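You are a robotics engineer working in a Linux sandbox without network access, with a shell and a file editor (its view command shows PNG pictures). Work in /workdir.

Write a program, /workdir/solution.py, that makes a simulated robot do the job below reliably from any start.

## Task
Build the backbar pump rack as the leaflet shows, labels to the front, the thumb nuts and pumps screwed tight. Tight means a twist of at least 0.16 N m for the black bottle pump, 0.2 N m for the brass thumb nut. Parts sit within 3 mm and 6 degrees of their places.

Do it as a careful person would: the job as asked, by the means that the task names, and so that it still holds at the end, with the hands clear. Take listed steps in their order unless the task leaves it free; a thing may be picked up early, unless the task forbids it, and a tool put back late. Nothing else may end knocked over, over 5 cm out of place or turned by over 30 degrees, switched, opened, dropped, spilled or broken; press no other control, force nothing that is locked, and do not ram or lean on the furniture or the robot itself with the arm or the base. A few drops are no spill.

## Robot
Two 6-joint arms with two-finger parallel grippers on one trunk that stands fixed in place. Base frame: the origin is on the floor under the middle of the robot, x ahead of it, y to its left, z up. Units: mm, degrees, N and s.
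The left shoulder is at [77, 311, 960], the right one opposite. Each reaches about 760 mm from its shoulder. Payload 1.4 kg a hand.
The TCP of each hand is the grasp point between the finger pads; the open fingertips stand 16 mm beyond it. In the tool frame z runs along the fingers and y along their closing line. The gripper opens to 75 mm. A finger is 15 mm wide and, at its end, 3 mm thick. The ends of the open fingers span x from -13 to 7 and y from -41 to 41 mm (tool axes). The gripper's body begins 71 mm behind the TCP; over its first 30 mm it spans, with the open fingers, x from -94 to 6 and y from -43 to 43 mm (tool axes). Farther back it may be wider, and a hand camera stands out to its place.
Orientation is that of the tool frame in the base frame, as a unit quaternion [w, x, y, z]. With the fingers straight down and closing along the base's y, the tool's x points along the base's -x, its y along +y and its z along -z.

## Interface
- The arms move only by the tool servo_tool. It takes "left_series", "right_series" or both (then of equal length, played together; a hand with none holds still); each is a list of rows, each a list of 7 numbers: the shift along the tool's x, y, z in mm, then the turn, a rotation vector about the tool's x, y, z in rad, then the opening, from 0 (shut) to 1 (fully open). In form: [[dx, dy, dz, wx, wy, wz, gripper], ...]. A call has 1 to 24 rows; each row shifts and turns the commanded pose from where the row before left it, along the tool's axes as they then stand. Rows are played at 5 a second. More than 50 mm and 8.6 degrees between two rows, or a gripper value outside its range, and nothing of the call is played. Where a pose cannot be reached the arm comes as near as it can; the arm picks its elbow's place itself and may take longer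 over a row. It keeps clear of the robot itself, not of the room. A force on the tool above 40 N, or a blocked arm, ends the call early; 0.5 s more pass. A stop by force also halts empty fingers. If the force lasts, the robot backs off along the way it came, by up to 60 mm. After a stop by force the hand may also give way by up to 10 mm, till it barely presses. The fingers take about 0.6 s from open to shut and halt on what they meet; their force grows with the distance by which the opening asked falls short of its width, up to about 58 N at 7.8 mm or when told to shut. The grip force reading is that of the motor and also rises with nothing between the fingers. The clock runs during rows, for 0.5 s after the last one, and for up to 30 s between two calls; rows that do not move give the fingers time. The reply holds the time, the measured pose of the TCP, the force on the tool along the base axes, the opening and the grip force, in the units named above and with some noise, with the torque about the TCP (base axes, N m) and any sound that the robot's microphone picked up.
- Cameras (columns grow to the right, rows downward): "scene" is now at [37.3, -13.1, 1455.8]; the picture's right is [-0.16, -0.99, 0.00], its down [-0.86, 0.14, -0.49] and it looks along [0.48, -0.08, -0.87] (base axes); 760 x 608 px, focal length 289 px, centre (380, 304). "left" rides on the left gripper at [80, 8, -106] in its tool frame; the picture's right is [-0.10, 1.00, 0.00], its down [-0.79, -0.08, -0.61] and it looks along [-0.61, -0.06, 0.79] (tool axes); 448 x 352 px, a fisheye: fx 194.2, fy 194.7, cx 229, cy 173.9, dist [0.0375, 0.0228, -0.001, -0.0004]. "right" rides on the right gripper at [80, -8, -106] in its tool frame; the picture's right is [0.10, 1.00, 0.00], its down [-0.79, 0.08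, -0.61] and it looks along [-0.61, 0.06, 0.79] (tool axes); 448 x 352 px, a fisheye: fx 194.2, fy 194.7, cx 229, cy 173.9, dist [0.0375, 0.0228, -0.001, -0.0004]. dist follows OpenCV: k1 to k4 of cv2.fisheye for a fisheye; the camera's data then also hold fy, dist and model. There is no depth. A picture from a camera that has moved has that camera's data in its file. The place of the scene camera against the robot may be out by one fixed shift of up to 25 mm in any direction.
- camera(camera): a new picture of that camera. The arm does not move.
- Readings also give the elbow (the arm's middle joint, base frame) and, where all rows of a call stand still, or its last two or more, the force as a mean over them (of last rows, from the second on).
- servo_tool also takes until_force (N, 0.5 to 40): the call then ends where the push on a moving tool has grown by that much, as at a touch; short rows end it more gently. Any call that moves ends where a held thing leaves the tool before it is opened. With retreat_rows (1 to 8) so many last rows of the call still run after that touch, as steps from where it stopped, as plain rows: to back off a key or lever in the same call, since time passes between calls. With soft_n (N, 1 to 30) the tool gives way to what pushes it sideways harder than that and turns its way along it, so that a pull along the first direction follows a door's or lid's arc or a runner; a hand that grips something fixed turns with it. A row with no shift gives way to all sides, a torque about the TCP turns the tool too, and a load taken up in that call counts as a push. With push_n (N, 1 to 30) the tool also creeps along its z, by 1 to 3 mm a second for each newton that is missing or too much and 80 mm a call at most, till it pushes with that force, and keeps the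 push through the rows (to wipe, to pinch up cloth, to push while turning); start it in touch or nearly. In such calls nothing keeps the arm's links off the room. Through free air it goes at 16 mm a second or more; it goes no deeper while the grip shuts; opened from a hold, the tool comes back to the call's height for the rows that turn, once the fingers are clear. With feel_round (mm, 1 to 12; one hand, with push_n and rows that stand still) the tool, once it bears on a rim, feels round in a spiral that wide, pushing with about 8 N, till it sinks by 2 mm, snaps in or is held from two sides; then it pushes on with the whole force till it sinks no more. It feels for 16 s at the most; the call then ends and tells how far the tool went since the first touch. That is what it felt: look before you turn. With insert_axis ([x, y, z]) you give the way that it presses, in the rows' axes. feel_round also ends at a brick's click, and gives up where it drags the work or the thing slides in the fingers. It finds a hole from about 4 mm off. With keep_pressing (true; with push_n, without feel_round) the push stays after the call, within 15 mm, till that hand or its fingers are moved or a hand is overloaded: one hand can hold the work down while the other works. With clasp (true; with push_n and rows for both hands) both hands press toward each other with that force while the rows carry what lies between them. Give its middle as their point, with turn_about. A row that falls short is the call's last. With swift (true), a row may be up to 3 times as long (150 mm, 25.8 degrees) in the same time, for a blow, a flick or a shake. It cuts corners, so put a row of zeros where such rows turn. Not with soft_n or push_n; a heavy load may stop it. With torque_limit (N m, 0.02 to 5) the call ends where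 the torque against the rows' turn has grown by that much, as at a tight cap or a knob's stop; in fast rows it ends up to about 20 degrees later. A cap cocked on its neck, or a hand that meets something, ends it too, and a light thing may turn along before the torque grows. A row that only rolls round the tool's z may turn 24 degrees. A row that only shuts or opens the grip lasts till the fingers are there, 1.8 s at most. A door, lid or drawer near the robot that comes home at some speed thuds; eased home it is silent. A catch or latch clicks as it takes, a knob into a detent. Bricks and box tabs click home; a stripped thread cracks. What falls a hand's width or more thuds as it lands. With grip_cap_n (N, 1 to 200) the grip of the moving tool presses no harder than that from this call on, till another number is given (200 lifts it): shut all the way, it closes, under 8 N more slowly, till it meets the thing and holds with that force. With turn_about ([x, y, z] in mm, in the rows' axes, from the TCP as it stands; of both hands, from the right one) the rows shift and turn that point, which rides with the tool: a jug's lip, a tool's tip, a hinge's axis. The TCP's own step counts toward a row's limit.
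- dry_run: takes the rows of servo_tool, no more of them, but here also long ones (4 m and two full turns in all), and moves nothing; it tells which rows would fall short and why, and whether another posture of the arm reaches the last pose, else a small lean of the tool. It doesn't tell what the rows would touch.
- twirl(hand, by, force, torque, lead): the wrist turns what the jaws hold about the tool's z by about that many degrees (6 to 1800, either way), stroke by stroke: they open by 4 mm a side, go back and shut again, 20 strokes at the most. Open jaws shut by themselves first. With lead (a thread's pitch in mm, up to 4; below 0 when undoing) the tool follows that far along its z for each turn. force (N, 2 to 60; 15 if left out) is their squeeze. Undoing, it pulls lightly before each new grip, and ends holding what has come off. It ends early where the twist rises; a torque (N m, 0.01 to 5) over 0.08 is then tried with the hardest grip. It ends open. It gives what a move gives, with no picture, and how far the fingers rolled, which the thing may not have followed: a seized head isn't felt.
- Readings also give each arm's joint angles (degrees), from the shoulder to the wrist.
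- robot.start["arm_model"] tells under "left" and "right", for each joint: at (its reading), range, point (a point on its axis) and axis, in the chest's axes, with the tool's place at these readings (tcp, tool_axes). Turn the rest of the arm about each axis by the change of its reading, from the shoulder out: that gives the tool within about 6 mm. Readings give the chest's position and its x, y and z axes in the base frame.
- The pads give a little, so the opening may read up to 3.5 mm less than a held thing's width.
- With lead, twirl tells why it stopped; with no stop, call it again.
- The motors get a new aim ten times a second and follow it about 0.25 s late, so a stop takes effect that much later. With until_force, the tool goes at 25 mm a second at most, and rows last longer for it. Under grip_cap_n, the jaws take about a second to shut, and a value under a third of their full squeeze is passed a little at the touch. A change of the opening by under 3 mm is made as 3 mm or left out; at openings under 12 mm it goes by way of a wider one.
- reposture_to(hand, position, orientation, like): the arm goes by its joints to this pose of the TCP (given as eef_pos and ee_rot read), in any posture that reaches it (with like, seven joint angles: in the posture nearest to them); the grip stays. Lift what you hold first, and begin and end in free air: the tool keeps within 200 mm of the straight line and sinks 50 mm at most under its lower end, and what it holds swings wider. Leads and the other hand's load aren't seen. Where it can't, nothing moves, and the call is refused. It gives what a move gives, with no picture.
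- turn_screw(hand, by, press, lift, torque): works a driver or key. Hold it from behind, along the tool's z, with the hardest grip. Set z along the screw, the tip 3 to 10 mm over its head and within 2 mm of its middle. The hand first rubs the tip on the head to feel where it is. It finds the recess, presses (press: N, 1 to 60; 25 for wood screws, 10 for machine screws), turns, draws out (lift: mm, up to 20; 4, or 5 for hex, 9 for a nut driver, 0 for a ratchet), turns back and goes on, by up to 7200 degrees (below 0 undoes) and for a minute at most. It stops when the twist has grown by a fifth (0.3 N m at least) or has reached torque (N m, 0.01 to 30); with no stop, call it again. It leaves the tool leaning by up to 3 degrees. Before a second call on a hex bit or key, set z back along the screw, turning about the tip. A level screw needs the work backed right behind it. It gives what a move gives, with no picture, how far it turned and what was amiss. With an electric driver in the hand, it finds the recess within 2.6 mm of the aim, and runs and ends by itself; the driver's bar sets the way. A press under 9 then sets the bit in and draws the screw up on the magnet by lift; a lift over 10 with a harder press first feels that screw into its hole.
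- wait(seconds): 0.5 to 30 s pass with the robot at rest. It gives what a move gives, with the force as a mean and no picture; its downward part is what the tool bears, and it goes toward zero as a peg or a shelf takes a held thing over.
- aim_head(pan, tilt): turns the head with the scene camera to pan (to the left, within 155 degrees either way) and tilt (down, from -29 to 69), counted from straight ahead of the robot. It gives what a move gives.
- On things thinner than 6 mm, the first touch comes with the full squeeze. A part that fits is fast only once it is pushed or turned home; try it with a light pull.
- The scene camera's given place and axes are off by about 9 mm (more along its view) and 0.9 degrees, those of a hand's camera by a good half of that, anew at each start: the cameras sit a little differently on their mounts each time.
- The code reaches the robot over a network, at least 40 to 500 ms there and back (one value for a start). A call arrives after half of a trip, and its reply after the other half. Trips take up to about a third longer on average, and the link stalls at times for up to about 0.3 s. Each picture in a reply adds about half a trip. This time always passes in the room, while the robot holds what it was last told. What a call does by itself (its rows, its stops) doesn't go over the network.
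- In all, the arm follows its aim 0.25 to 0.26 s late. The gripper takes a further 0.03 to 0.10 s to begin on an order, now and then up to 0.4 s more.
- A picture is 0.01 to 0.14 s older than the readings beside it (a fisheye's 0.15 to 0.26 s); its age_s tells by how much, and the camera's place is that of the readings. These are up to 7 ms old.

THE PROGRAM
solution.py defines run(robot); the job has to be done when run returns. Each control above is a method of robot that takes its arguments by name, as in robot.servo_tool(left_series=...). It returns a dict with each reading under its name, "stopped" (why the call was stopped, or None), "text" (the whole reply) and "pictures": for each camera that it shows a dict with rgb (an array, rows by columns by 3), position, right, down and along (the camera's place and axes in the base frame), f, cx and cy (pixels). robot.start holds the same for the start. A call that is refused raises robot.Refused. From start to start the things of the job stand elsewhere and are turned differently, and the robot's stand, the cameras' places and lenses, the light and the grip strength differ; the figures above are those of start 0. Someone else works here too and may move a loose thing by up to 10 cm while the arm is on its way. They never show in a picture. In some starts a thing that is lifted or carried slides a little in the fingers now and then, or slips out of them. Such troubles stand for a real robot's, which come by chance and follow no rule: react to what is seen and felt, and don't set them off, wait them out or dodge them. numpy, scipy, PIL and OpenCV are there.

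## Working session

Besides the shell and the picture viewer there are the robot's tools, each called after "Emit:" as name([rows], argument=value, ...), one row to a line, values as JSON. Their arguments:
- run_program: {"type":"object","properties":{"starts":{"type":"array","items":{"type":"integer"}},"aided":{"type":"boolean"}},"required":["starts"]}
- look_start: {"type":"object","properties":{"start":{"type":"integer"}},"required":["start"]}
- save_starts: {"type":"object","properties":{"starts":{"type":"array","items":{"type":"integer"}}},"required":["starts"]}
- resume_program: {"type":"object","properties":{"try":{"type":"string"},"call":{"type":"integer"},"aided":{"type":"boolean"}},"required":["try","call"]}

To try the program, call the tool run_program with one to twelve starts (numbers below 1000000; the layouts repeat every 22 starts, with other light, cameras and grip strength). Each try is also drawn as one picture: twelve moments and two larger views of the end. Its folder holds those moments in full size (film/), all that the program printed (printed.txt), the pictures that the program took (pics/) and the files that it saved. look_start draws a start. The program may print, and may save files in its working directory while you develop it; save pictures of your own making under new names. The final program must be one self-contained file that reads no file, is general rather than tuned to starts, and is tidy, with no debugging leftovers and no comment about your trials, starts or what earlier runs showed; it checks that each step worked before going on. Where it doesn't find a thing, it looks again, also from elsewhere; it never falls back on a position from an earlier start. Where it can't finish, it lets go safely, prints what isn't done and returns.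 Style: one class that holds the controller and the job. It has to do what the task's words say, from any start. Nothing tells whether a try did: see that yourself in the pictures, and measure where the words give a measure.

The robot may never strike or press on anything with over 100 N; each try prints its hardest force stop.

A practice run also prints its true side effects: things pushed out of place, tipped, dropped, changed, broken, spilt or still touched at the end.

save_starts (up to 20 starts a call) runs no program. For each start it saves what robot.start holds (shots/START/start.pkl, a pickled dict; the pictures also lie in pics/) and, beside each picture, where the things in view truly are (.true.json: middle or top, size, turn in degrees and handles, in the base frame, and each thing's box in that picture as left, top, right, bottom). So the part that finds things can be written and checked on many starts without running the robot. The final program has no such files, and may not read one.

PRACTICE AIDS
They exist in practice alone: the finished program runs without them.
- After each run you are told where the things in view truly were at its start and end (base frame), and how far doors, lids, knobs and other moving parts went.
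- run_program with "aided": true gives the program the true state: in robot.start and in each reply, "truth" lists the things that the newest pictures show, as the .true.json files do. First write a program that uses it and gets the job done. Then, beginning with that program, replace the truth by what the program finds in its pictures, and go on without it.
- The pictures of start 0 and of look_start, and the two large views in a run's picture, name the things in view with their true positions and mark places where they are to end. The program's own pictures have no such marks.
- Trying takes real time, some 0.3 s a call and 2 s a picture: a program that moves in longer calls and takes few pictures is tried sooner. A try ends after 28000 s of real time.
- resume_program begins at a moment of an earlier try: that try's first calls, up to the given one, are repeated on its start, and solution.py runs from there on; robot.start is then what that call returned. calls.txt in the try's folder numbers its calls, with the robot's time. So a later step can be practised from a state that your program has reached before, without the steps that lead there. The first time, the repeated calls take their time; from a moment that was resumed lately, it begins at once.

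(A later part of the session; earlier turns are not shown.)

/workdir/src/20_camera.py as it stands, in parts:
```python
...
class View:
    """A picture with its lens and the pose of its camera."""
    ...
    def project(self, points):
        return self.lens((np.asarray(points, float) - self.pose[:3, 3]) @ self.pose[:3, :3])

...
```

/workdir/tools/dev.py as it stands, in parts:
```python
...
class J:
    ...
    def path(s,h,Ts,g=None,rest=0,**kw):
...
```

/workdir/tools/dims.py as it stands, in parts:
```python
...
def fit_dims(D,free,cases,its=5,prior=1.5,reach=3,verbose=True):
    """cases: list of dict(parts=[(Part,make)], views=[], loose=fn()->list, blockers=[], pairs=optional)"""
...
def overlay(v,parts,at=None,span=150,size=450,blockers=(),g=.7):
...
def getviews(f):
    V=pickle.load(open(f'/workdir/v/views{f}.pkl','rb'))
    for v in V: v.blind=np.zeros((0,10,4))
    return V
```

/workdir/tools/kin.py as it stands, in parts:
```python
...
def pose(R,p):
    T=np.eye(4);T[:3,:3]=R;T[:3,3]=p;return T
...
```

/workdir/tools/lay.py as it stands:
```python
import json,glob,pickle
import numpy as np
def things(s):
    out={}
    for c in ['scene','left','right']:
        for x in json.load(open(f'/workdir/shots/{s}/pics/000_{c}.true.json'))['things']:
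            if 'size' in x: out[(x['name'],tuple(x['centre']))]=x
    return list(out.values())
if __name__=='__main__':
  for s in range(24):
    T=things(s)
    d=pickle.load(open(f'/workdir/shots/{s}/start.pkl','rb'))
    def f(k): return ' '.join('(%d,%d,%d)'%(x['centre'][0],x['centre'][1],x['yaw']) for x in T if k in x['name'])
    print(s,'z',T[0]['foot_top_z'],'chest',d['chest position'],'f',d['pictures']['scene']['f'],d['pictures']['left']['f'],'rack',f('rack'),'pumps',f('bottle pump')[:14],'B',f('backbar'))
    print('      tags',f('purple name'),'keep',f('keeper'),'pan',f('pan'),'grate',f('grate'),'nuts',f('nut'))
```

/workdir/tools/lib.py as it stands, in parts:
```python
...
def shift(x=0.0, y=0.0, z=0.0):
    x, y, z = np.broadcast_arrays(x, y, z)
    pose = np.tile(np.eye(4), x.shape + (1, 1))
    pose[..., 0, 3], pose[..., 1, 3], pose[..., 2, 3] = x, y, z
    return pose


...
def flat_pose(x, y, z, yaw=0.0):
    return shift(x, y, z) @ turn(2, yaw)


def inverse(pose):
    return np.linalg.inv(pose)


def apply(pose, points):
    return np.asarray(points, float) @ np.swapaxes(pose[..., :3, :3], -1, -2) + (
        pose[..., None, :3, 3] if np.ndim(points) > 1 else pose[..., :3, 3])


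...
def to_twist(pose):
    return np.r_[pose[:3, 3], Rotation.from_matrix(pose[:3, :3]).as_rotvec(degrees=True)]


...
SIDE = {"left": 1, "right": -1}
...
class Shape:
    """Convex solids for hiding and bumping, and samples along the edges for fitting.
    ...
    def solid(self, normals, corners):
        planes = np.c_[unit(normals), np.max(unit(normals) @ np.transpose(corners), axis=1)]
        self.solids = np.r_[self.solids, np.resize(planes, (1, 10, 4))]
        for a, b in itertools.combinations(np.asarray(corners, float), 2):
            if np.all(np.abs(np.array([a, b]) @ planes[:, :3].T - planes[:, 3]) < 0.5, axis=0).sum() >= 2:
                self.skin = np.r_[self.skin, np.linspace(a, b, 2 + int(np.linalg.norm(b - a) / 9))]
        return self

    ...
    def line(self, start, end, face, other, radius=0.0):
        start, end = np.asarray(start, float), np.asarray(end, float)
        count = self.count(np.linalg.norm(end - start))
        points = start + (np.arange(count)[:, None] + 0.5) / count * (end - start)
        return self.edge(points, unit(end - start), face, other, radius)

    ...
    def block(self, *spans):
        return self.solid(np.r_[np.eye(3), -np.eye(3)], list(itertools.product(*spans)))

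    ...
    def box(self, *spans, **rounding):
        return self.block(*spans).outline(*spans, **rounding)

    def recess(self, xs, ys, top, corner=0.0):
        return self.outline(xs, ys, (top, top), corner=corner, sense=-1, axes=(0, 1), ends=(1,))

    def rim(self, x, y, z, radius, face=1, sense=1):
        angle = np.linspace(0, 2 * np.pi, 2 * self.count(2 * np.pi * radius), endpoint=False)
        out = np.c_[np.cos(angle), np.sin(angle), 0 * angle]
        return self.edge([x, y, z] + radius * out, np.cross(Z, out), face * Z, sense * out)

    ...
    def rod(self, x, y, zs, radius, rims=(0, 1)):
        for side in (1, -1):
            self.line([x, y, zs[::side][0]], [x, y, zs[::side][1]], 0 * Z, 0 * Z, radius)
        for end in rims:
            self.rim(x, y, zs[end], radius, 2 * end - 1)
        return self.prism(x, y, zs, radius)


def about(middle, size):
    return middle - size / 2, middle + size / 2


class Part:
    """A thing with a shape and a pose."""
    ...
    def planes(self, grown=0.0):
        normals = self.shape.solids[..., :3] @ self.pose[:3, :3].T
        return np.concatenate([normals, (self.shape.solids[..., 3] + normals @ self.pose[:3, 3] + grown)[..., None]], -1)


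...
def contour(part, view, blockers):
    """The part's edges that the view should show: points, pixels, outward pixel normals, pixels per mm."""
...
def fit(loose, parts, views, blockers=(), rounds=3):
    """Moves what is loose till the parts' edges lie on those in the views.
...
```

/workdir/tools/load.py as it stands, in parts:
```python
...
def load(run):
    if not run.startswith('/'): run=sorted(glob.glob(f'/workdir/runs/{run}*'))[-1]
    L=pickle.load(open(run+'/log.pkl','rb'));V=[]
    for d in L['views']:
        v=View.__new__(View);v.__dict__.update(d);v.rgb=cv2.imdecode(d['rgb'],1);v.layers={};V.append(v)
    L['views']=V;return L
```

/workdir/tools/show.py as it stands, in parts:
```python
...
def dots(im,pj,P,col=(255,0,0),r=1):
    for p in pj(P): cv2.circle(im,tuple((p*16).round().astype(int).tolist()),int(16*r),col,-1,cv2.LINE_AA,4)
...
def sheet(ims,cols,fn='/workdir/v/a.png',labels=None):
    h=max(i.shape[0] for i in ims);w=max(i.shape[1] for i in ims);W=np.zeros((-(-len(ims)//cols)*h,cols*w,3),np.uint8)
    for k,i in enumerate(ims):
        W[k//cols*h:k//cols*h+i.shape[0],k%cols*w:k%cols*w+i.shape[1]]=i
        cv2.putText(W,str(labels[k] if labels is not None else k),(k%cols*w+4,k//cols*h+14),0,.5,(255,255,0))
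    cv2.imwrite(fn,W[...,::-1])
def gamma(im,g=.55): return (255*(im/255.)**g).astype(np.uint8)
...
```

View /workdir/v/a.png

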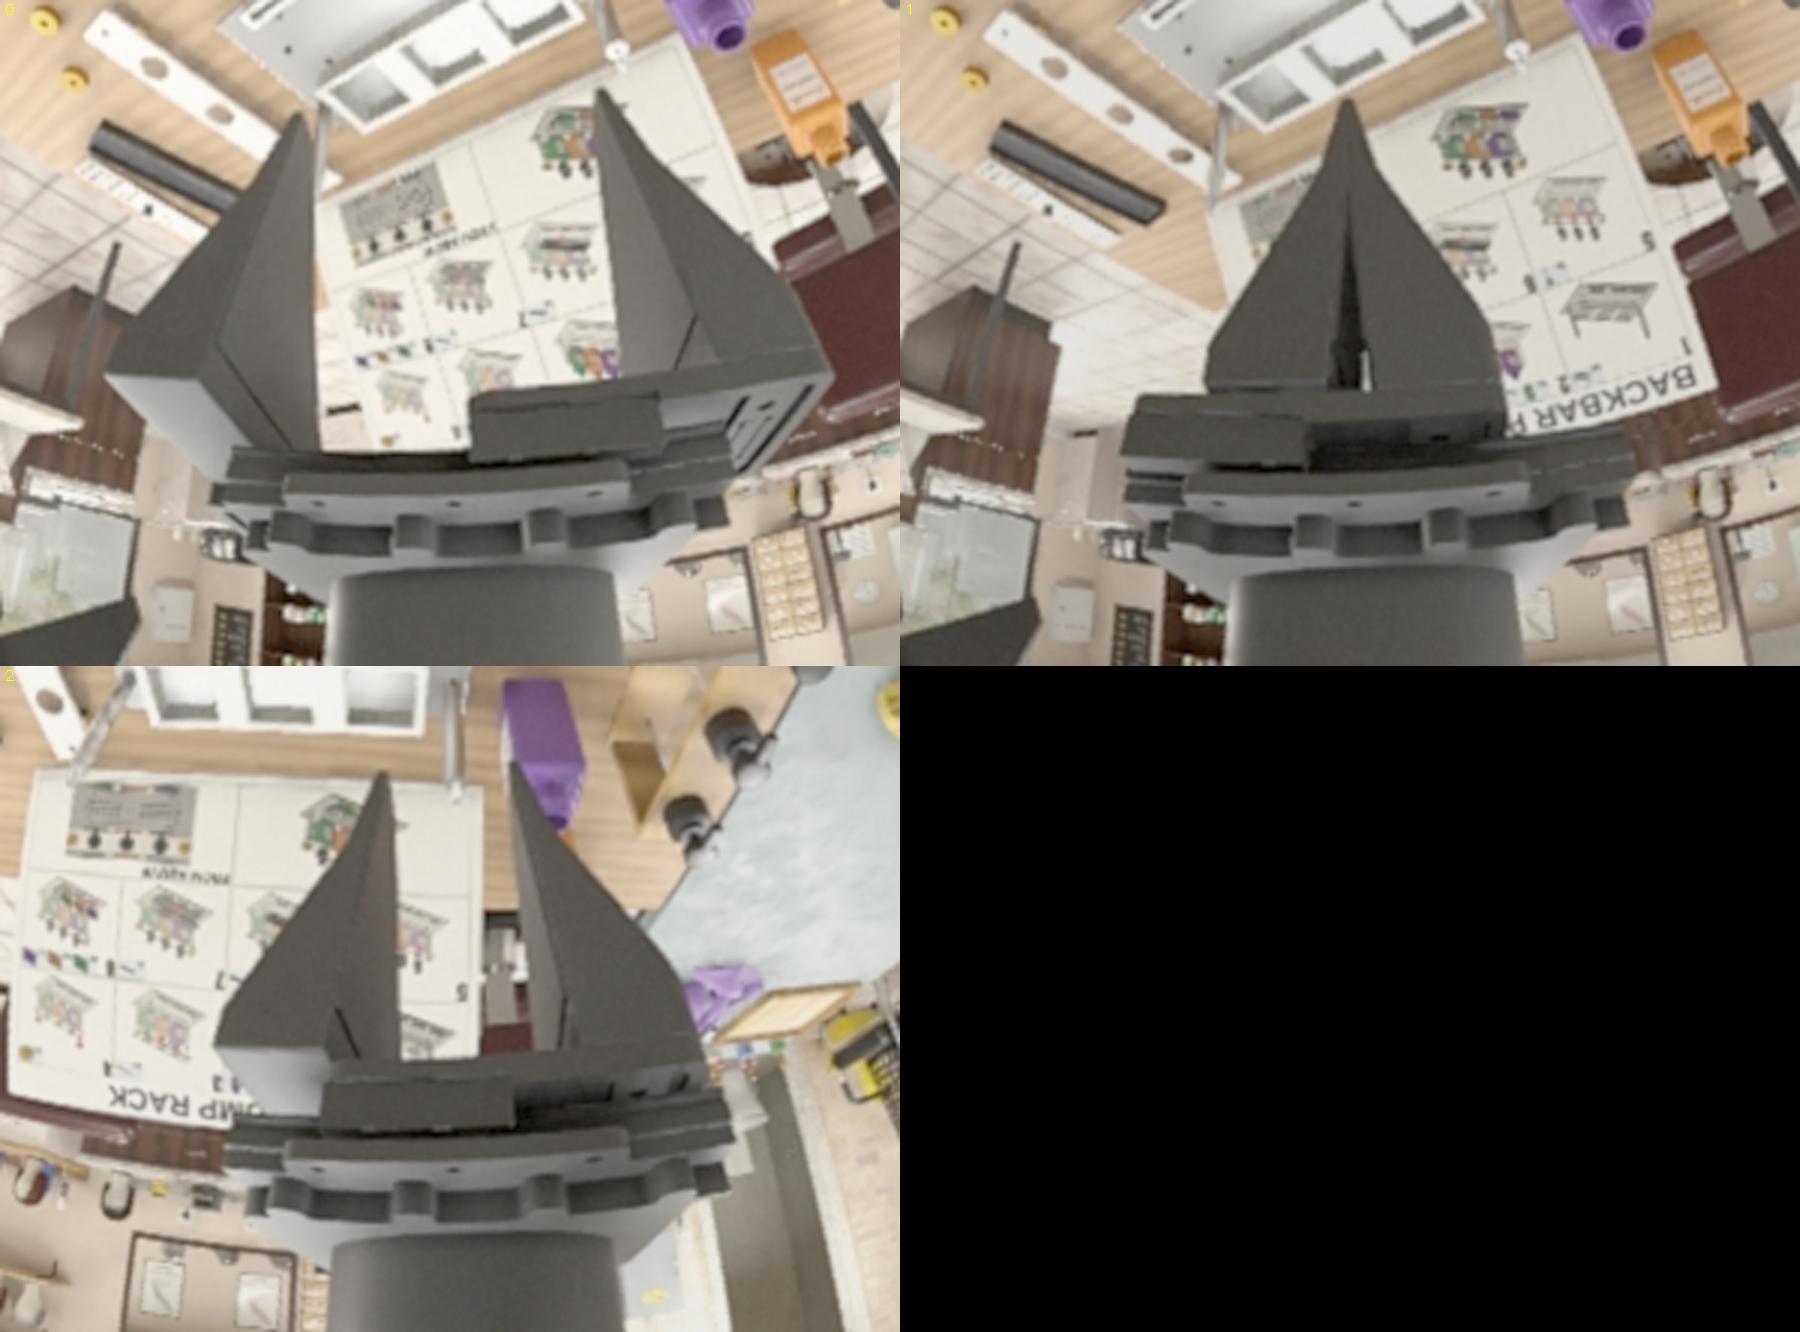

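```bash
cd /workdir && cat > tools/f_fing.py <<'E'
from dims import *
D=dict(ox0=6,oy0=1.5,ox1=6,oy1=6.5,ox2=6,oy2=23,ox3=6,oy3=24.5,oz1=-10,oz2=-48,oz3=-60,tip=15.5,ix0=-3,iy0=0,ix1=-13,iy1=0,iz1=-3,ix2=-45,iy2=1.5,cr=29,cx=-44)
def mk(op):
    def make(D):
        s=Shape('black')
        for sg in (1,-1):
            o=np.array([[D['ox0'],D['oy0'],14],[D['ox1'],D['oy1'],D['oz1']],[D['ox2'],D['oy2'],D['oz2']],[D['ox3'],D['oy3'],D['oz3']]])
            i=np.array([[D['ix0'],D['iy0'],13],[D['ix1'],D['iy1'],D['iz1']],[D['ix2'],D['iy2'],-40]])
            for P,f in ((o,1),(i,-1)):
                if f<0 and op<25: continue
                P=(P+[0,op/2,0])*[1,sg,1]
                for a,b in zip(P,P[1:]): s.line(a,b,X+2*f*sg*Y,X+2*f*sg*Y) if 0 else s.line(a,b,X,f*sg*Y)
            s.line([D['ox0'],sg*(op/2),D['tip']],[D['ox0'],sg*(op/2+1),D['tip']],X,Z)
        s.line([D['cx'],0,-95],[D['cx'],0,-125],0*Z,0*Z,D['cr']);s.line([D['cx'],0,-125],[D['cx'],0,-95],0*Z,0*Z,D['cr'])
        return s
    return make
M={o:mk(o) for o in (0,30,75)}
cases=[]
def add(vs,ops,mount,ref=None):
    parts=[]
    for v,o in zip(vs,ops):
        v.pose=mount.copy();v.blind=np.zeros((0,10,4));p=Part('f',M[o](D),np.eye(4));p.v=v;parts.append((p,M[o]))
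    v=vs[0];loose=lambda:[(vs,shift(*mount[:3,3]),[4,4,4,.4,.4,.4])]
    r=fit(loose(),[parts[0][0]],[v])
    t=to_twist(shift(*-mount[:3,3])@v.pose@inverse(mount)@shift(*mount[:3,3]))
    cases.append(dict(parts=parts,views=vs,loose=loose,pairs=lambda p,v:p.v is v,state=t,mount=mount,q=r[0],ref=ref))
nom={}
for s in range(22):
    st=pickle.load(open(f'/workdir/shots/{s}/start.pkl','rb'))
    for h in SIDE:
        v=View(st['pictures'][h],h);T=shift(*st[h+'_eef_pos']);T[:3,:3]=Rotation.from_quat(st[h+'_ee_rot'],scalar_first=True).as_matrix()
        nom[s,h]=inverse(T)@v.pose
        add([v],[75],nom[s,h])
V=load('009')['views'];add([V[19],V[21],V[23]],[75,0,30],nom[13,'left'])
for f,s in [('010',7),('13',13),('1',1)]:
  V=getviews(f)
  for h in SIDE:
    W=[v for v in V if v.hand==h][:18];m=np.mean([inverse(v.tool)@v.pose for v in W],0)
    W[0].rgb=np.percentile([v.rgb for v in W],60,axis=0).astype(np.uint8);add([W[0]],[75],nom[s,h],m)
print(np.array([c['q'][0] for c in cases]))
fit_dims(D,[k for k in D if k not in('oz3',)],cases,its=8,prior=3)
for c in cases: print(c['mount'][:3,3],c['views'][0].pose[:3,3],c['state'][3:],'' if c['ref'] is None else (c['ref'][:3,3],to_twist(c['ref']@inverse(c['views'][0].pose))))
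def ov(c,k=0):
    v=c['views'][k];im=gamma(cv2.resize(v.rgb,None,fx=2,fy=2,interpolation=cv2.INTER_CUBIC));idx,P,uv,*_=contour(c['parts'][k][0],v,[])
    dots(im,lambda P:v.project(P)*2+.5,P);return im[260:,160:760]
sheet([ov(cases[0]),ov(cases[5]),ov(cases[44]),ov(cases[44],1),ov(cases[44],2),ov(cases[-1])],3)
E
rm -f v/a.png; time python3 tools/f_fing.py
```

```text
[0.55 0.64 0.56 0.66 0.6  0.54 0.5  0.62 0.59 0.65 0.53 0.64 0.6  0.42 0.5  0.65 0.63 0.66 0.57 0.65 0.49 0.6  0.43 0.51 0.55 0.61 0.63 0.61 0.43 0.6  0.62 0.59 0.57
 0.69 0.39 0.69 0.63 0.57 0.4  0.59 0.57 0.64 0.57 0.66 0.63 0.59 0.61 0.64 0.63 0.64 0.69]
0 rms,found [0.72 0.69] step 8.23
1 rms,found [0.43 0.76] step 3.92
2 rms,found [0.28 0.79] step 1.31
3 rms,found [0.23 0.79] step 2.31
4 rms,found [0.19 0.76] step 1.52
5 rms,found [0.18 0.76] step 0.46
6 rms,found [0.18 0.76] step 0.33
7 rms,found [0.18 0.76] step 0.22
ox0=7.15(0.57)  oy0=2.08(0.25)  ox1=7.35(0.53)  oy1=6.67(0.13)  ox2=8.02(0.54)  oy2=21.32(0.18)  ox3=13.22(0.60)  oy3=18.33(0.26)  oz1=-12.75(0.60)  oz2=-49.71(0.58)  tip=13.80(0.68)  ix0=-4.84(1.08)  iy0=-0.37(0.17)  ix1=-16.51(0.86)  iy1=-0.22(0.13)  iz1=0.95(0.94)  ix2=-51.57(0.93)  iy2=1.84(0.17)  cr=28.17(0.17)  cx=-43.12(0.88)
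[  78.7     6.77 -105.63] [  76.17   11.33 -105.27] [-0.46 -0.31  0.25] 
[  79.91   -7.55 -105.7 ] [  76.57   -8.13 -106.6 ] [-0.13 -0.1   0.03] 
[  77.81    7.91 -105.52] [  74.79    4.3  -105.46] [ 0.06 -0.29  0.31] 
[  80.37   -7.99 -105.66] [  76.07   -8.27 -103.69] [-0.03  0.01  0.04] 
[  78.64    9.04 -105.2 ] [  81.16    3.15 -107.62] [-0.4   0.23  0.4 ] 
[  79.88   -8.28 -105.56] [  77.46   -9.12 -101.9 ] [-0.32  0.56 -0.03] 
[  80.3     6.89 -105.21] [  85.05   15.33 -105.89] [ 0.11  0.29 -0.16] 
[  79.01   -7.14 -106.09] [  84.6    -8.3  -114.68] [-0.6   0.37  0.24] 
[  79.54    6.26 -105.57] [  76.57    8.19 -102.73] [ 0.01 -0.2   0.15] 
[  79.33   -6.99 -105.4 ] [  82.95   -7.24 -105.62] [ 0.43 -0.04 -0.12] 
[  78.13    8.96 -105.45] [  76.52    9.06 -106.42] [-0.15 -0.12 -0.32] 
[  80.43   -8.35 -105.93] [  82.95  -10.12 -108.8 ] [-0.4   0.44 -0.15] 
[  78.42    8.73 -105.41] [ 70.74  10.22 -94.58] [-0.53 -0.03  0.13] 
[  80.33   -8.49 -105.71] [  78.     -9.08 -105.37] [-0.21 -0.28  0.06] 
[  78.16    8.61 -105.33] [  75.81   10.21 -108.73] [0.34 0.05 0.05] 
[  81.14   -7.86 -105.19] [  77.33   -8.65 -113.19] [-0.18 -0.14 -0.01] 
[  78.33    8.54 -105.72] [  78.12    3.67 -105.9 ] [-0.24  0.33  0.44] 
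[  80.21   -8.21 -105.71] [  91.72   -8.73 -109.64] [-0.23 -0.3  -0.21] 
[  80.69    7.6  -105.55] [  76.45    8.96 -100.22] [-0.37 -0.26  0.13] 
[  78.96   -7.53 -105.65] [  81.89   -6.16 -108.91] [-0.89  0.35 -0.46] 
[  78.97    9.17 -105.32] [  78.21    5.2  -102.9 ] [ 0.03 -0.06  0.28] 
[  79.97   -8.92 -105.34] [  81.38   -5.45 -112.28] [-0.38  0.54  0.08] 
[  78.51    9.08 -105.18] [  83.89    8.5  -113.77] [-0.29 -0.32  0.02] 
[  80.29   -8.73 -105.75] [  80.55  -12.11 -101.06] [ 0.23  0.13 -0.1 ] 
[  78.19    7.07 -105.48] [ 70.04   7.37 -98.84] [-0.11 -0.29  0.18] 
[  80.13   -7.57 -105.56] [  77.45  -11.66 -105.11] [-0.27 -0.11  0.06] 
[  78.28    8.19 -105.3 ] [  87.31    7.77 -105.93] [-0.26  0.59 -0.04] 
[  80.62   -7.88 -105.44] [  84.25  -10.28 -104.55] [-0.1  -0.29  0.15] 
[  80.74    6.97 -105.34] [  82.05    5.12 -114.72] [ 0.07 -0.41 -0.12] 
[  78.87   -7.42 -105.47] [  77.79   -8.83 -111.85] [ 0.03 -0.26 -0.23] 
[  80.74    8.52 -105.41] [  76.5     6.07 -101.73] [ 0.23  0.07 -0.03] 
[  79.17   -8.01 -105.83] [  82.97   -7.99 -102.88] [-0.51  0.18 -0.1 ] 
[  80.8    7.3 -105.7] [ 74.02   7.52 -97.96] [-0.18 -0.04  0.29] 
[  78.72   -7.28 -105.81] [  79.2    -4.63 -106.99] [-0.64 -0.24  0.02] 
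[  78.07    8.36 -105.26] [ 72.88  10.36 -99.6 ] [ 0.32 -0.19  0.19] 
[  80.48   -8.03 -105.7 ] [  77.85  -12.23 -108.44] [ 0.07  0.62 -0.11] 
[  79.97    7.09 -105.68] [  78.56    5.96 -105.69] [-0.14 -0.36  0.23] 
[  78.97   -7.19 -105.81] [  86.98   -6.69 -108.91] [-0.35  0.27 -0.11] 
[  80.12    9.39 -105.4 ] [  88.17   11.39 -111.71] [-0.13  0.04  0.08] 
[  78.92   -8.68 -105.68] [  76.04   -9.41 -104.64] [-0.41 -0.58 -0.15] 
[  77.7     7.8  -105.39] [  71.63   10.35 -101.26] [ 0.23 -0.06 -0.33] 
[  80.39   -7.38 -105.62] [  73.42  -11.59 -104.91] [-0.59 -0.12  0.12] 
[  79.47    8.63 -105.5 ] [  80.46    9.64 -104.25] [-0.31 -0.21  0.34] 
[  79.69   -8.46 -105.81] [  83.28   -7.93 -103.66] [ 0.22 -0.15 -0.12] 
[  78.28    8.19 -105.3 ] [  87.22    6.95 -105.04] [-0.4   0.45 -0.32] 
[  78.16    8.61 -105.33] [  75.87    9.75 -108.56] [ 0.23  0.03 -0.08] (array([  76.29,   11.93, -109.2 ]), array([ 0.59,  1.72, -0.55,  0.27,  0.1 , -0.04]))
[  81.14   -7.86 -105.19] [  77.42   -8.9  -113.34] [-0.17 -0.17 -0.14] (array([  75.82,   -8.3 , -115.76]), array([-1.83,  0.24, -2.54,  0.04, -0.1 ,  0.2 ]))
[  78.28    8.19 -105.3 ] [  87.44    7.56 -106.12] [-0.28  0.55 -0.14] (array([  87.15,    7.91, -108.07]), array([-0.92,  0.41, -2.48, -0.09, -0.35,  0.07]))
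[  80.62   -7.88 -105.44] [  84.27  -10.14 -104.8 ] [-0.07 -0.23  0.2 ] (array([  84.49,   -9.93, -106.85]), array([-0.74,  0.49, -2.86, -0.02, -0.54, -0.17]))
[  77.81    7.91 -105.52] [  74.83    4.1  -105.36] [ 0.02 -0.29  0.22] (array([  74.88,    4.3 , -105.8 ]), array([ 0.19,  0.57, -0.32, -0.09,  0.08, -0.16]))
[  80.37   -7.99 -105.66] [  76.02   -8.19 -103.67] [0.   0.05 0.07] (array([  75.85,   -7.75, -105.5 ]), array([ 0.01,  0.42, -1.69,  0.12,  0.09, -0.14]))
real	0m3.135s
user	0m4.218s
sys	0m0.234s
```

View /workdir/v/a.png

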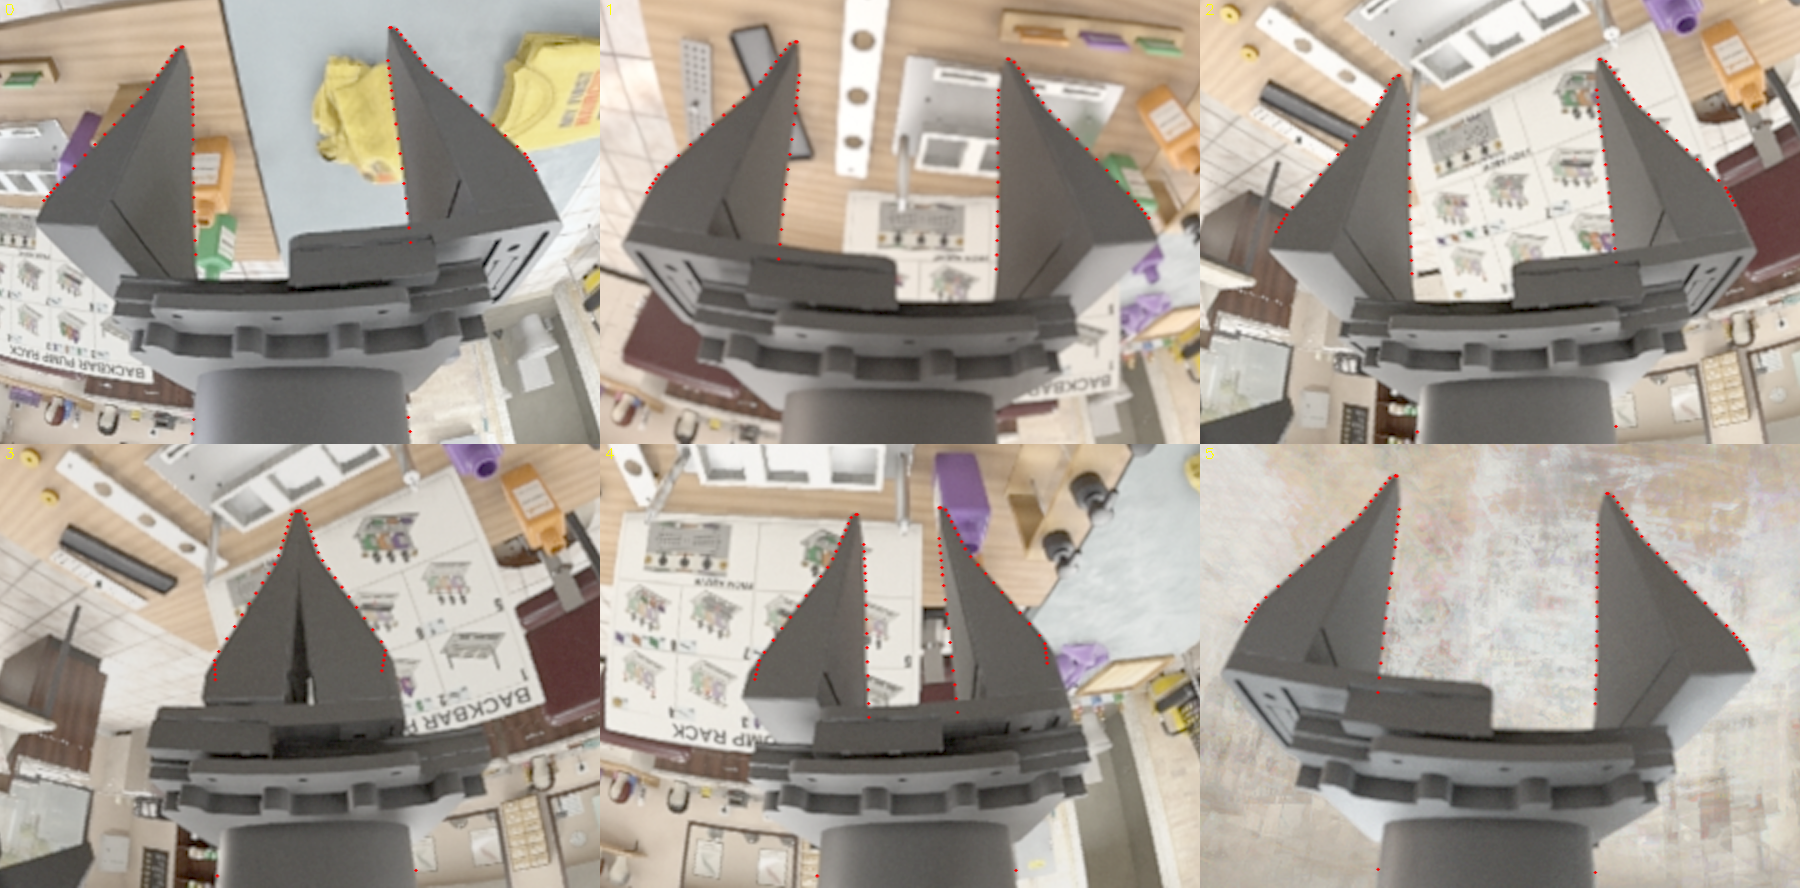

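```bash
cd /workdir
cat > tools/f_parts.py <<'E'
from dims import *
from lay import things
def gripper(op):
    s=Shape()
    for sg in (1,-1):
        for pts in ([(7,0,16),(-4,0,16),(7,2.5,16),(-4,2.5,16),(7.5,0,-13),(-26,0,-13),(7.5,7,-13),(-26,7,-13)],[(7.5,0,-13),(-26,0,-13),(7.5,7,-13),(-26,7,-13),(8,0,-68),(-75,0,-68),(8,29,-68),(-75,29,-68)]):
            P=(np.array(pts,float)+[0,op/2,0])*[1,sg,1]
            from scipy.spatial import ConvexHull
            n=np.unique(ConvexHull(P).equations[:,:3].round(3),axis=0);s.solid(n,P)
    s.block((-94,8),(-62,62),(-200,-62))
    return s
G=gripper(75)
def mk_rack(D):
    s=Shape('grey');s.box((-75,75),(-135,135),(0,D['base']))
    s.box((D['bx0'],D['bx1']),about(0,D['bw']),(D['base'],D['btop']))
    s.box((D['rx0'],D['rx1']),about(0,D['rw']),(D['base'],D['rtop']))
    for k in (-1,0,1):
        s.recess(about(D['px'],D['pdx']),about(k*D['pitch'],D['pdy']),D['btop'])
        s.recess(about(D['sx'],D['sdx']),about(k*D['spitch'],D['sdy']),D['rtop'])
    for k in (-1,1):
        s.rod(D['postx'],k*D['posty'],(D['base'],D['posth']),D['postr'],rims=(1,))
        s.rod(D['postx'],k*D['posty'],(D['posth'],D['studh']),D['studr'],rims=(1,))
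        for x,y in ((D['p1x'],D['p1y']),(D['p2x'],D['p1y']),(D['p3x'],D['p3y'])): s.rod(x,k*y,(D['base'],D['pinh']),D['pinr'],rims=(0,))
    return s
def mk_bottle(col):
  def make(D):
    s=Shape(col).box(about(0,D['w']),about(0,D['w']),(0,D['sh']),radius=D['rr'])
    s.rod(0,0,(D['sh'],D['nh']),D['nr'],rims=(1,)).rim(0,0,D['nh'],D['ni'],1,-1)
    return s
  return make
def mk_label(D):
    s=Shape('grey');x=-D['w']/2;y=D['lw']/2
    for a,b,n in (((y,D['l0']),(y,D['l1']),Y),((-y,D['l0']),(-y,D['l1']),-Y),((y,D['l0']),(-y,D['l0']),-Z),((y,D['l1']),(-y,D['l1']),Z)): s.line((x,*a),(x,*b),-X,-X+.01*n)
    return s
def mk_pump(D):
    s=Shape('black').rod(0,0,(0,D['ch']),D['cr']).rod(0,0,(D['b0'],D['b1']),D['br'],rims=(1,)).rod(0,0,(D['h0'],D['h1']),D['hr']).rod(0,0,(D['b1'],D['h0']),D['sr'],rims=())
    s.box((-D['nl'],-11),about(0,D['nw']),(D['n0'],D['n1']),radius=1)
    return s
def mk_tube(D): return Shape('grey').rod(0,0,(-D['tl'],-10),D['tr'],rims=(0,))
def mk_nut(D): return Shape('brass').rod(0,0,(0,D['nuth']),D['nutr']).rim(0,0,D['nuth'],D['nuti'],1,-1)
def mk_keeper(D):
    s=Shape('grey').box(about(0,D['kw']),about(0,D['kl']),(0,D['kh']))
    for k in (-1,0,1): s.rim(0,k*D['kp'],D['kh'],D['kr'],1,-1)
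    for k in (-1,1): s.rim(0,k*D['ks'],D['kh'],D['ksr'],1,-1)
    return s
def mk_pan(D):
    s=Shape('black').box(about(0,D['aw']),about(0,D['al']),(0,D['ah']),corner=3)
    return s.recess(about(0,D['aiw']),about(0,D['ail']),D['ah'],corner=3)
def mk_grate(D):
    s=Shape('grey').box(about(0,D['gw']),about(0,D['gl']),(D['g0'],D['g1'])).rod(0,0,(D['g1'],D['gk']),D['gkr'])
    return s
def mk_tag(col):
    return lambda D:Shape(col).box(about(0,D['tt']),about(0,D['tw']),(0,D['th']))
def mk_holder(D): return Shape('wood').box(about(0,D['ow']),about(0,D['ol']),(0,D['oh']))
D=dict(base=4,bx0=12,bx1=72,bw=208,btop=26,rx0=-71,rx1=-56,rw=206,rtop=16,px=42,pdx=50,pdy=50,pitch=72,sx=-63,sdx=6,sdy=51,spitch=72,postx=42,posty=122,posth=106,postr=7,studh=122,studr=3,p1x=6,p2x=-50,p1y=84,p3x=-22,p3y=103,pinh=10,pinr=2,
 w=48,sh=100,rr=4,nh=123,nr=12,ni=9.5,lw=36,l0=25,l1=80,ch=17,cr=16,b0=20,b1=25,br=8.5,h0=32,h1=43,hr=12,sr=4,nl=28,nw=10,n0=35,n1=43,tl=95,tr=2,nuth=13,nutr=13,nuti=3,kw=40,kl=270,kh=5,kp=72,kr=14,ks=122,ksr=4,
 aw=49,al=200,ah=16,aiw=44,ail=195,gw=40,gl=188,g0=8,g1=10,gk=25,gkr=6,tt=5,tw=50,th=36,ow=32,ol=224,oh=16)
import os
if os.path.exists('/workdir/v/D.pkl'): D.update(pickle.load(open('/workdir/v/D.pkl','rb')))
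MK={'rack':mk_rack,'pump':mk_pump,'nut':mk_nut,'keeper':mk_keeper,'pan':mk_pan,'grate':mk_grate,'holder':mk_holder}
for c in('purple','orange','green'): MK[c+' bottle']=mk_bottle(c);MK[c+' tag']=mk_tag(c)
def scene(s):
    out=[];T=things(s)
    p0=min([t for t in T if 'bottle pump' in t['name']],key=lambda t:t['centre'][0])
    out.append(('rack',flat_pose(p0['centre'][0]+95,p0['centre'][1]-283,740)))
    for t in T:
        n=t['name'];x,y,z=t['centre'];z=t['foot_top_z'][0]
        k={'black bottle pump':'pump','brass thumb nut':'nut','white keeper plate':'keeper','black drip pan':'pan','steel drip grate':'grate','wooden tag holder':'holder'}.get(n)
        if 'backbar bottle' in n: k=n.split()[0]+' bottle'
        if 'name tag' in n: k=n.split()[0]+' tag'
        if k=='pump': x+=6;z=842
        if k: out.append((k,flat_pose(x,y,z,t['yaw']+90)))
    return [Part(k,MK[k](D),p) for k,p in out]
def load_sets():
    S=[]
    for f,s in [('010',7),('13',13),('1',1)]:
        V=getviews(f)
        for v in V: v.blind=Part('g',G,v.tool).planes(2)
        S.append((V,scene(s)))
    return S
def near(V,p,n=14,maxd=420):
    c=apply(p.pose,p.shape.samples[:,:3].mean(0))
    W=[v for v in V if np.linalg.norm(v.pose[:3,3]-c)<maxd and len(contour(p,v,[])[0])>.15*len(p.shape.samples)]
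    return sorted(W,key=lambda v:np.linalg.norm(v.pose[:3,3]-c))[:n]
if __name__=='__main__':
    import time
    S=load_sets()
    for V,P in S:
        for p in P:
            W=near(V,p,6);t=time.time();p0=p.pose
            if not W: continue
            r=fit([([p],p.pose,[5,5,2,.3,.3,2])],[p],W,P)
            print(p.name,len(W),to_twist(inverse(p0)@p.pose),(p.pose-p0)[:3,3],r[0],r[1],round(time.time()-t,2))
    pickle.dump([[(p.name,p.pose) for p in P] for V,P in S],open('/workdir/v/P.pkl','wb'))
    V,P=S[0]
    sheet([overlay(near(V,p)[0],[p],apply(p.pose,p.shape.samples[:,:3].mean(0)),span=1.3*np.ptp(p.shape.samples[:,:3],axis=0).max(),blockers=P,size=440) for p in P],4)
E
rm -f v/a.png; time python3 tools/f_parts.py
```

```text
rack 6 [-7.04  2.04 -3.36  0.16 -0.4   0.52] [-7.04  2.04 -3.36] [0.52] [1175.02] 0.19
purple bottle 6 [-0.08  7.19 -5.17 -0.17  0.25  1.15] [-7.16  0.67 -5.17] [0.55] [237.95] 0.06
purple tag 6 [-8.7  -0.36 -2.42  0.05  0.06  0.79] [-8.56  1.6  -2.42] [0.43] [146.05] 0.06
orange bottle 6 [-12.09  -5.57  -4.07   0.15  -0.11   1.24] [-12.9    3.28  -4.07] [0.16] [85.35] 0.06
orange tag 6 [-8.09  0.76 -2.31  0.04  0.06  0.86] [-7.71  2.56 -2.31] [0.27] [90.59] 0.05
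green bottle 6 [-5.93 -5.41 -3.5  -0.07  0.09 -0.29] [-8.02 -0.47 -3.5 ] [0.42] [180.26] 0.06
green tag 6 [-8.79 -0.12 -2.99 -0.01 -0.04  0.43] [-8.59  1.86 -2.99] [0.39] [123.21] 0.04
keeper 6 [ 1.91  8.61 -4.47  0.85  0.21  0.41] [-8.41  2.66 -4.47] [0.75] [496.03] 0.07
pan 6 [ 3.93  8.19 -5.71  0.65 -0.05  0.19] [-8.32  3.64 -5.71] [0.49] [273.19] 0.07
grate 6 [ 5.68  5.39 -5.47  0.92 -0.04  0.29] [-7.01  3.5  -5.47] [0.68] [366.96] 0.06
pump 6 [-8.46  1.58 -2.52  0.02  0.03  0.38] [-8.46  1.58 -2.52] [0.35] [253.07] 0.08
pump 6 [-9.87  2.25 -3.26 -0.1   0.11  1.04] [-9.87  2.25 -3.26] [0.38] [229.23] 0.07
pump 6 [-0.04 -0.75 -1.14 -0.06 -0.04 -1.33] [-0.04 -0.75 -1.14] [0.15] [120.69] 0.07
nut 6 [-8.05  1.17 -1.9   0.02  0.03  0.  ] [-7.84  2.14 -1.9 ] [0.53] [128.47] 0.04
nut 5 [-5.83  3.82 -1.96  0.01  0.01 -0.  ] [-6.4   2.75 -1.96] [0.61] [108.81] 0.04
rack 6 [ 3.71 -7.11  0.13  0.07  0.27 -1.16] [ 3.71 -7.11  0.13] [0.64] [2283.48] 0.24
purple bottle 6 [ 9.77  8.97 -5.36  0.38 -0.28 -1.11] [ 9.63 -9.12 -5.36] [0.53] [337.29] 0.06
purple tag 6 [ 3.34 -5.26 -0.69  0.01  0.04 -0.91] [ 4.12 -4.67 -0.69] [0.68] [172.72] 0.04
orange bottle 6 [  7.09 -12.02  -4.94  -0.05   0.02  -2.47] [  7.09 -12.02  -4.94] [0.4] [206.14] 0.06
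orange tag 6 [-2.08 -3.1  -1.51  0.02 -0.01 -0.65] [-1.57 -3.39 -1.51] [0.48] [107.82] 0.04
green bottle 6 [-5.17 -7.32 -2.66  0.32 -0.18 -0.5 ] [ 8.35 -3.24 -2.66] [0.51] [215.54] 0.06
green tag 6 [ 5.47 -5.12 -1.1   0.02  0.03 -0.72] [ 6.21 -4.2  -1.1 ] [0.59] [113.88] 0.03
keeper 6 [-7.02  0.99 -1.89  0.42 -0.03 -0.79] [-0.74 -7.05 -1.89] [0.65] [356.16] 0.06
pan 6 [ 6.67 -4.46 -6.04  0.08 -0.06 -0.93] [-3.24 -7.34 -6.04] [0.53] [307.61] 0.06
grate 6 [ 7.13 -2.87 -4.22 -0.33  0.06 -0.8 ] [-2.87 -7.13 -4.22] [0.88] [561.26] 0.06
pump 6 [10.07 -6.04 -0.79  0.11  0.16  3.33] [10.07 -6.04 -0.79] [0.38] [249.22] 0.08
pump 6 [10.28 -7.16 -1.49 -0.25  0.3  -3.45] [10.28 -7.16 -1.49] [0.4] [274.55] 0.09
pump 6 [10.32 -8.6  -1.96  0.05  0.38 -4.23] [10.32 -8.6  -1.96] [0.46] [324.98] 0.07
nut 6 [-3.22  0.35 -0.97  0.    0.02 -0.  ] [-0.24 -3.23 -0.97] [0.8] [234.39] 0.04
nut 6 [-1.41 -5.02 -1.48  0.   -0.04 -0.  ] [-1.24 -5.07 -1.48] [0.78] [206.39] 0.04
holder 6 [ 2.96 -5.04 -0.41 -0.01  0.08 -0.83] [ 3.71 -4.51 -0.41] [0.71] [260.67] 0.08
rack 6 [-9.36  3.88 -2.25  0.18  0.64  0.66] [-9.36  3.88 -2.25] [0.56] [2159.72] 0.22
purple bottle 6 [ 4.15  9.38 -8.27  0.34  0.04 -2.  ] [-8.98  4.95 -8.27] [0.47] [268.35] 0.06
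purple tag 6 [-9.41  1.75 -3.71 -0.01 -0.05  1.1 ] [-9.13  2.89 -3.71] [0.55] [137.19] 0.05
orange bottle 6 [-4.05  2.37 -0.74 -0.01 -0.01 -1.92] [-3.57  3.04 -0.74] [0.13] [54.91] 0.05
orange tag 6 [-8.    1.34 -1.02 -0.   -0.05  0.95] [-7.77  2.3  -1.02] [0.27] [78.91] 0.04
green bottle 6 [-8.55 -9.9  -5.19  0.13  0.03  1.98] [-12.75   2.9   -5.19] [0.31] [160.63] 0.06
green tag 6 [-9.87  1.28 -4.14 -0.   -0.03  1.02] [-9.64  2.47 -4.14] [0.42] [114.07] 0.04
keeper 6 [ 2.86  6.85 -4.76  0.19  0.    0.52] [-6.75  3.1  -4.76] [0.62] [354.81] 0.06
pan 6 [ 5.37  4.62 -9.39  0.24  0.02  0.78] [-4.8   5.21 -9.39] [0.53] [398.56] 0.07
grate 6 [ 4.23  3.58 -6.34  0.58  0.02  1.01] [-3.04  4.63 -6.34] [0.85] [538.1] 0.07
pump 6 [-10.89   4.29   0.59  -0.12   0.25   1.24] [-10.89   4.29   0.59] [0.31] [165.66] 0.07
pump 6 [-10.21   1.6   -1.43  -0.03  -0.01   1.65] [-10.21   1.6   -1.43] [0.17] [104.4] 0.08
pump 6 [-4.3   3.46 -1.08 -0.06 -0.02  0.67] [-4.3   3.46 -1.08] [0.17] [106.01] 0.07
nut 6 [-5.04  1.01 -2.59  0.02  0.01 -0.  ] [-4.82  1.78 -2.59] [0.68] [179.42] 0.04
nut 6 [-3.82  3.61 -3.13  0.02 -0.01  0.  ] [-4.75  2.25 -3.13] [0.72] [182.78] 0.04
real	0m6.095s
user	0m9.602s
sys	0m0.335s
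```

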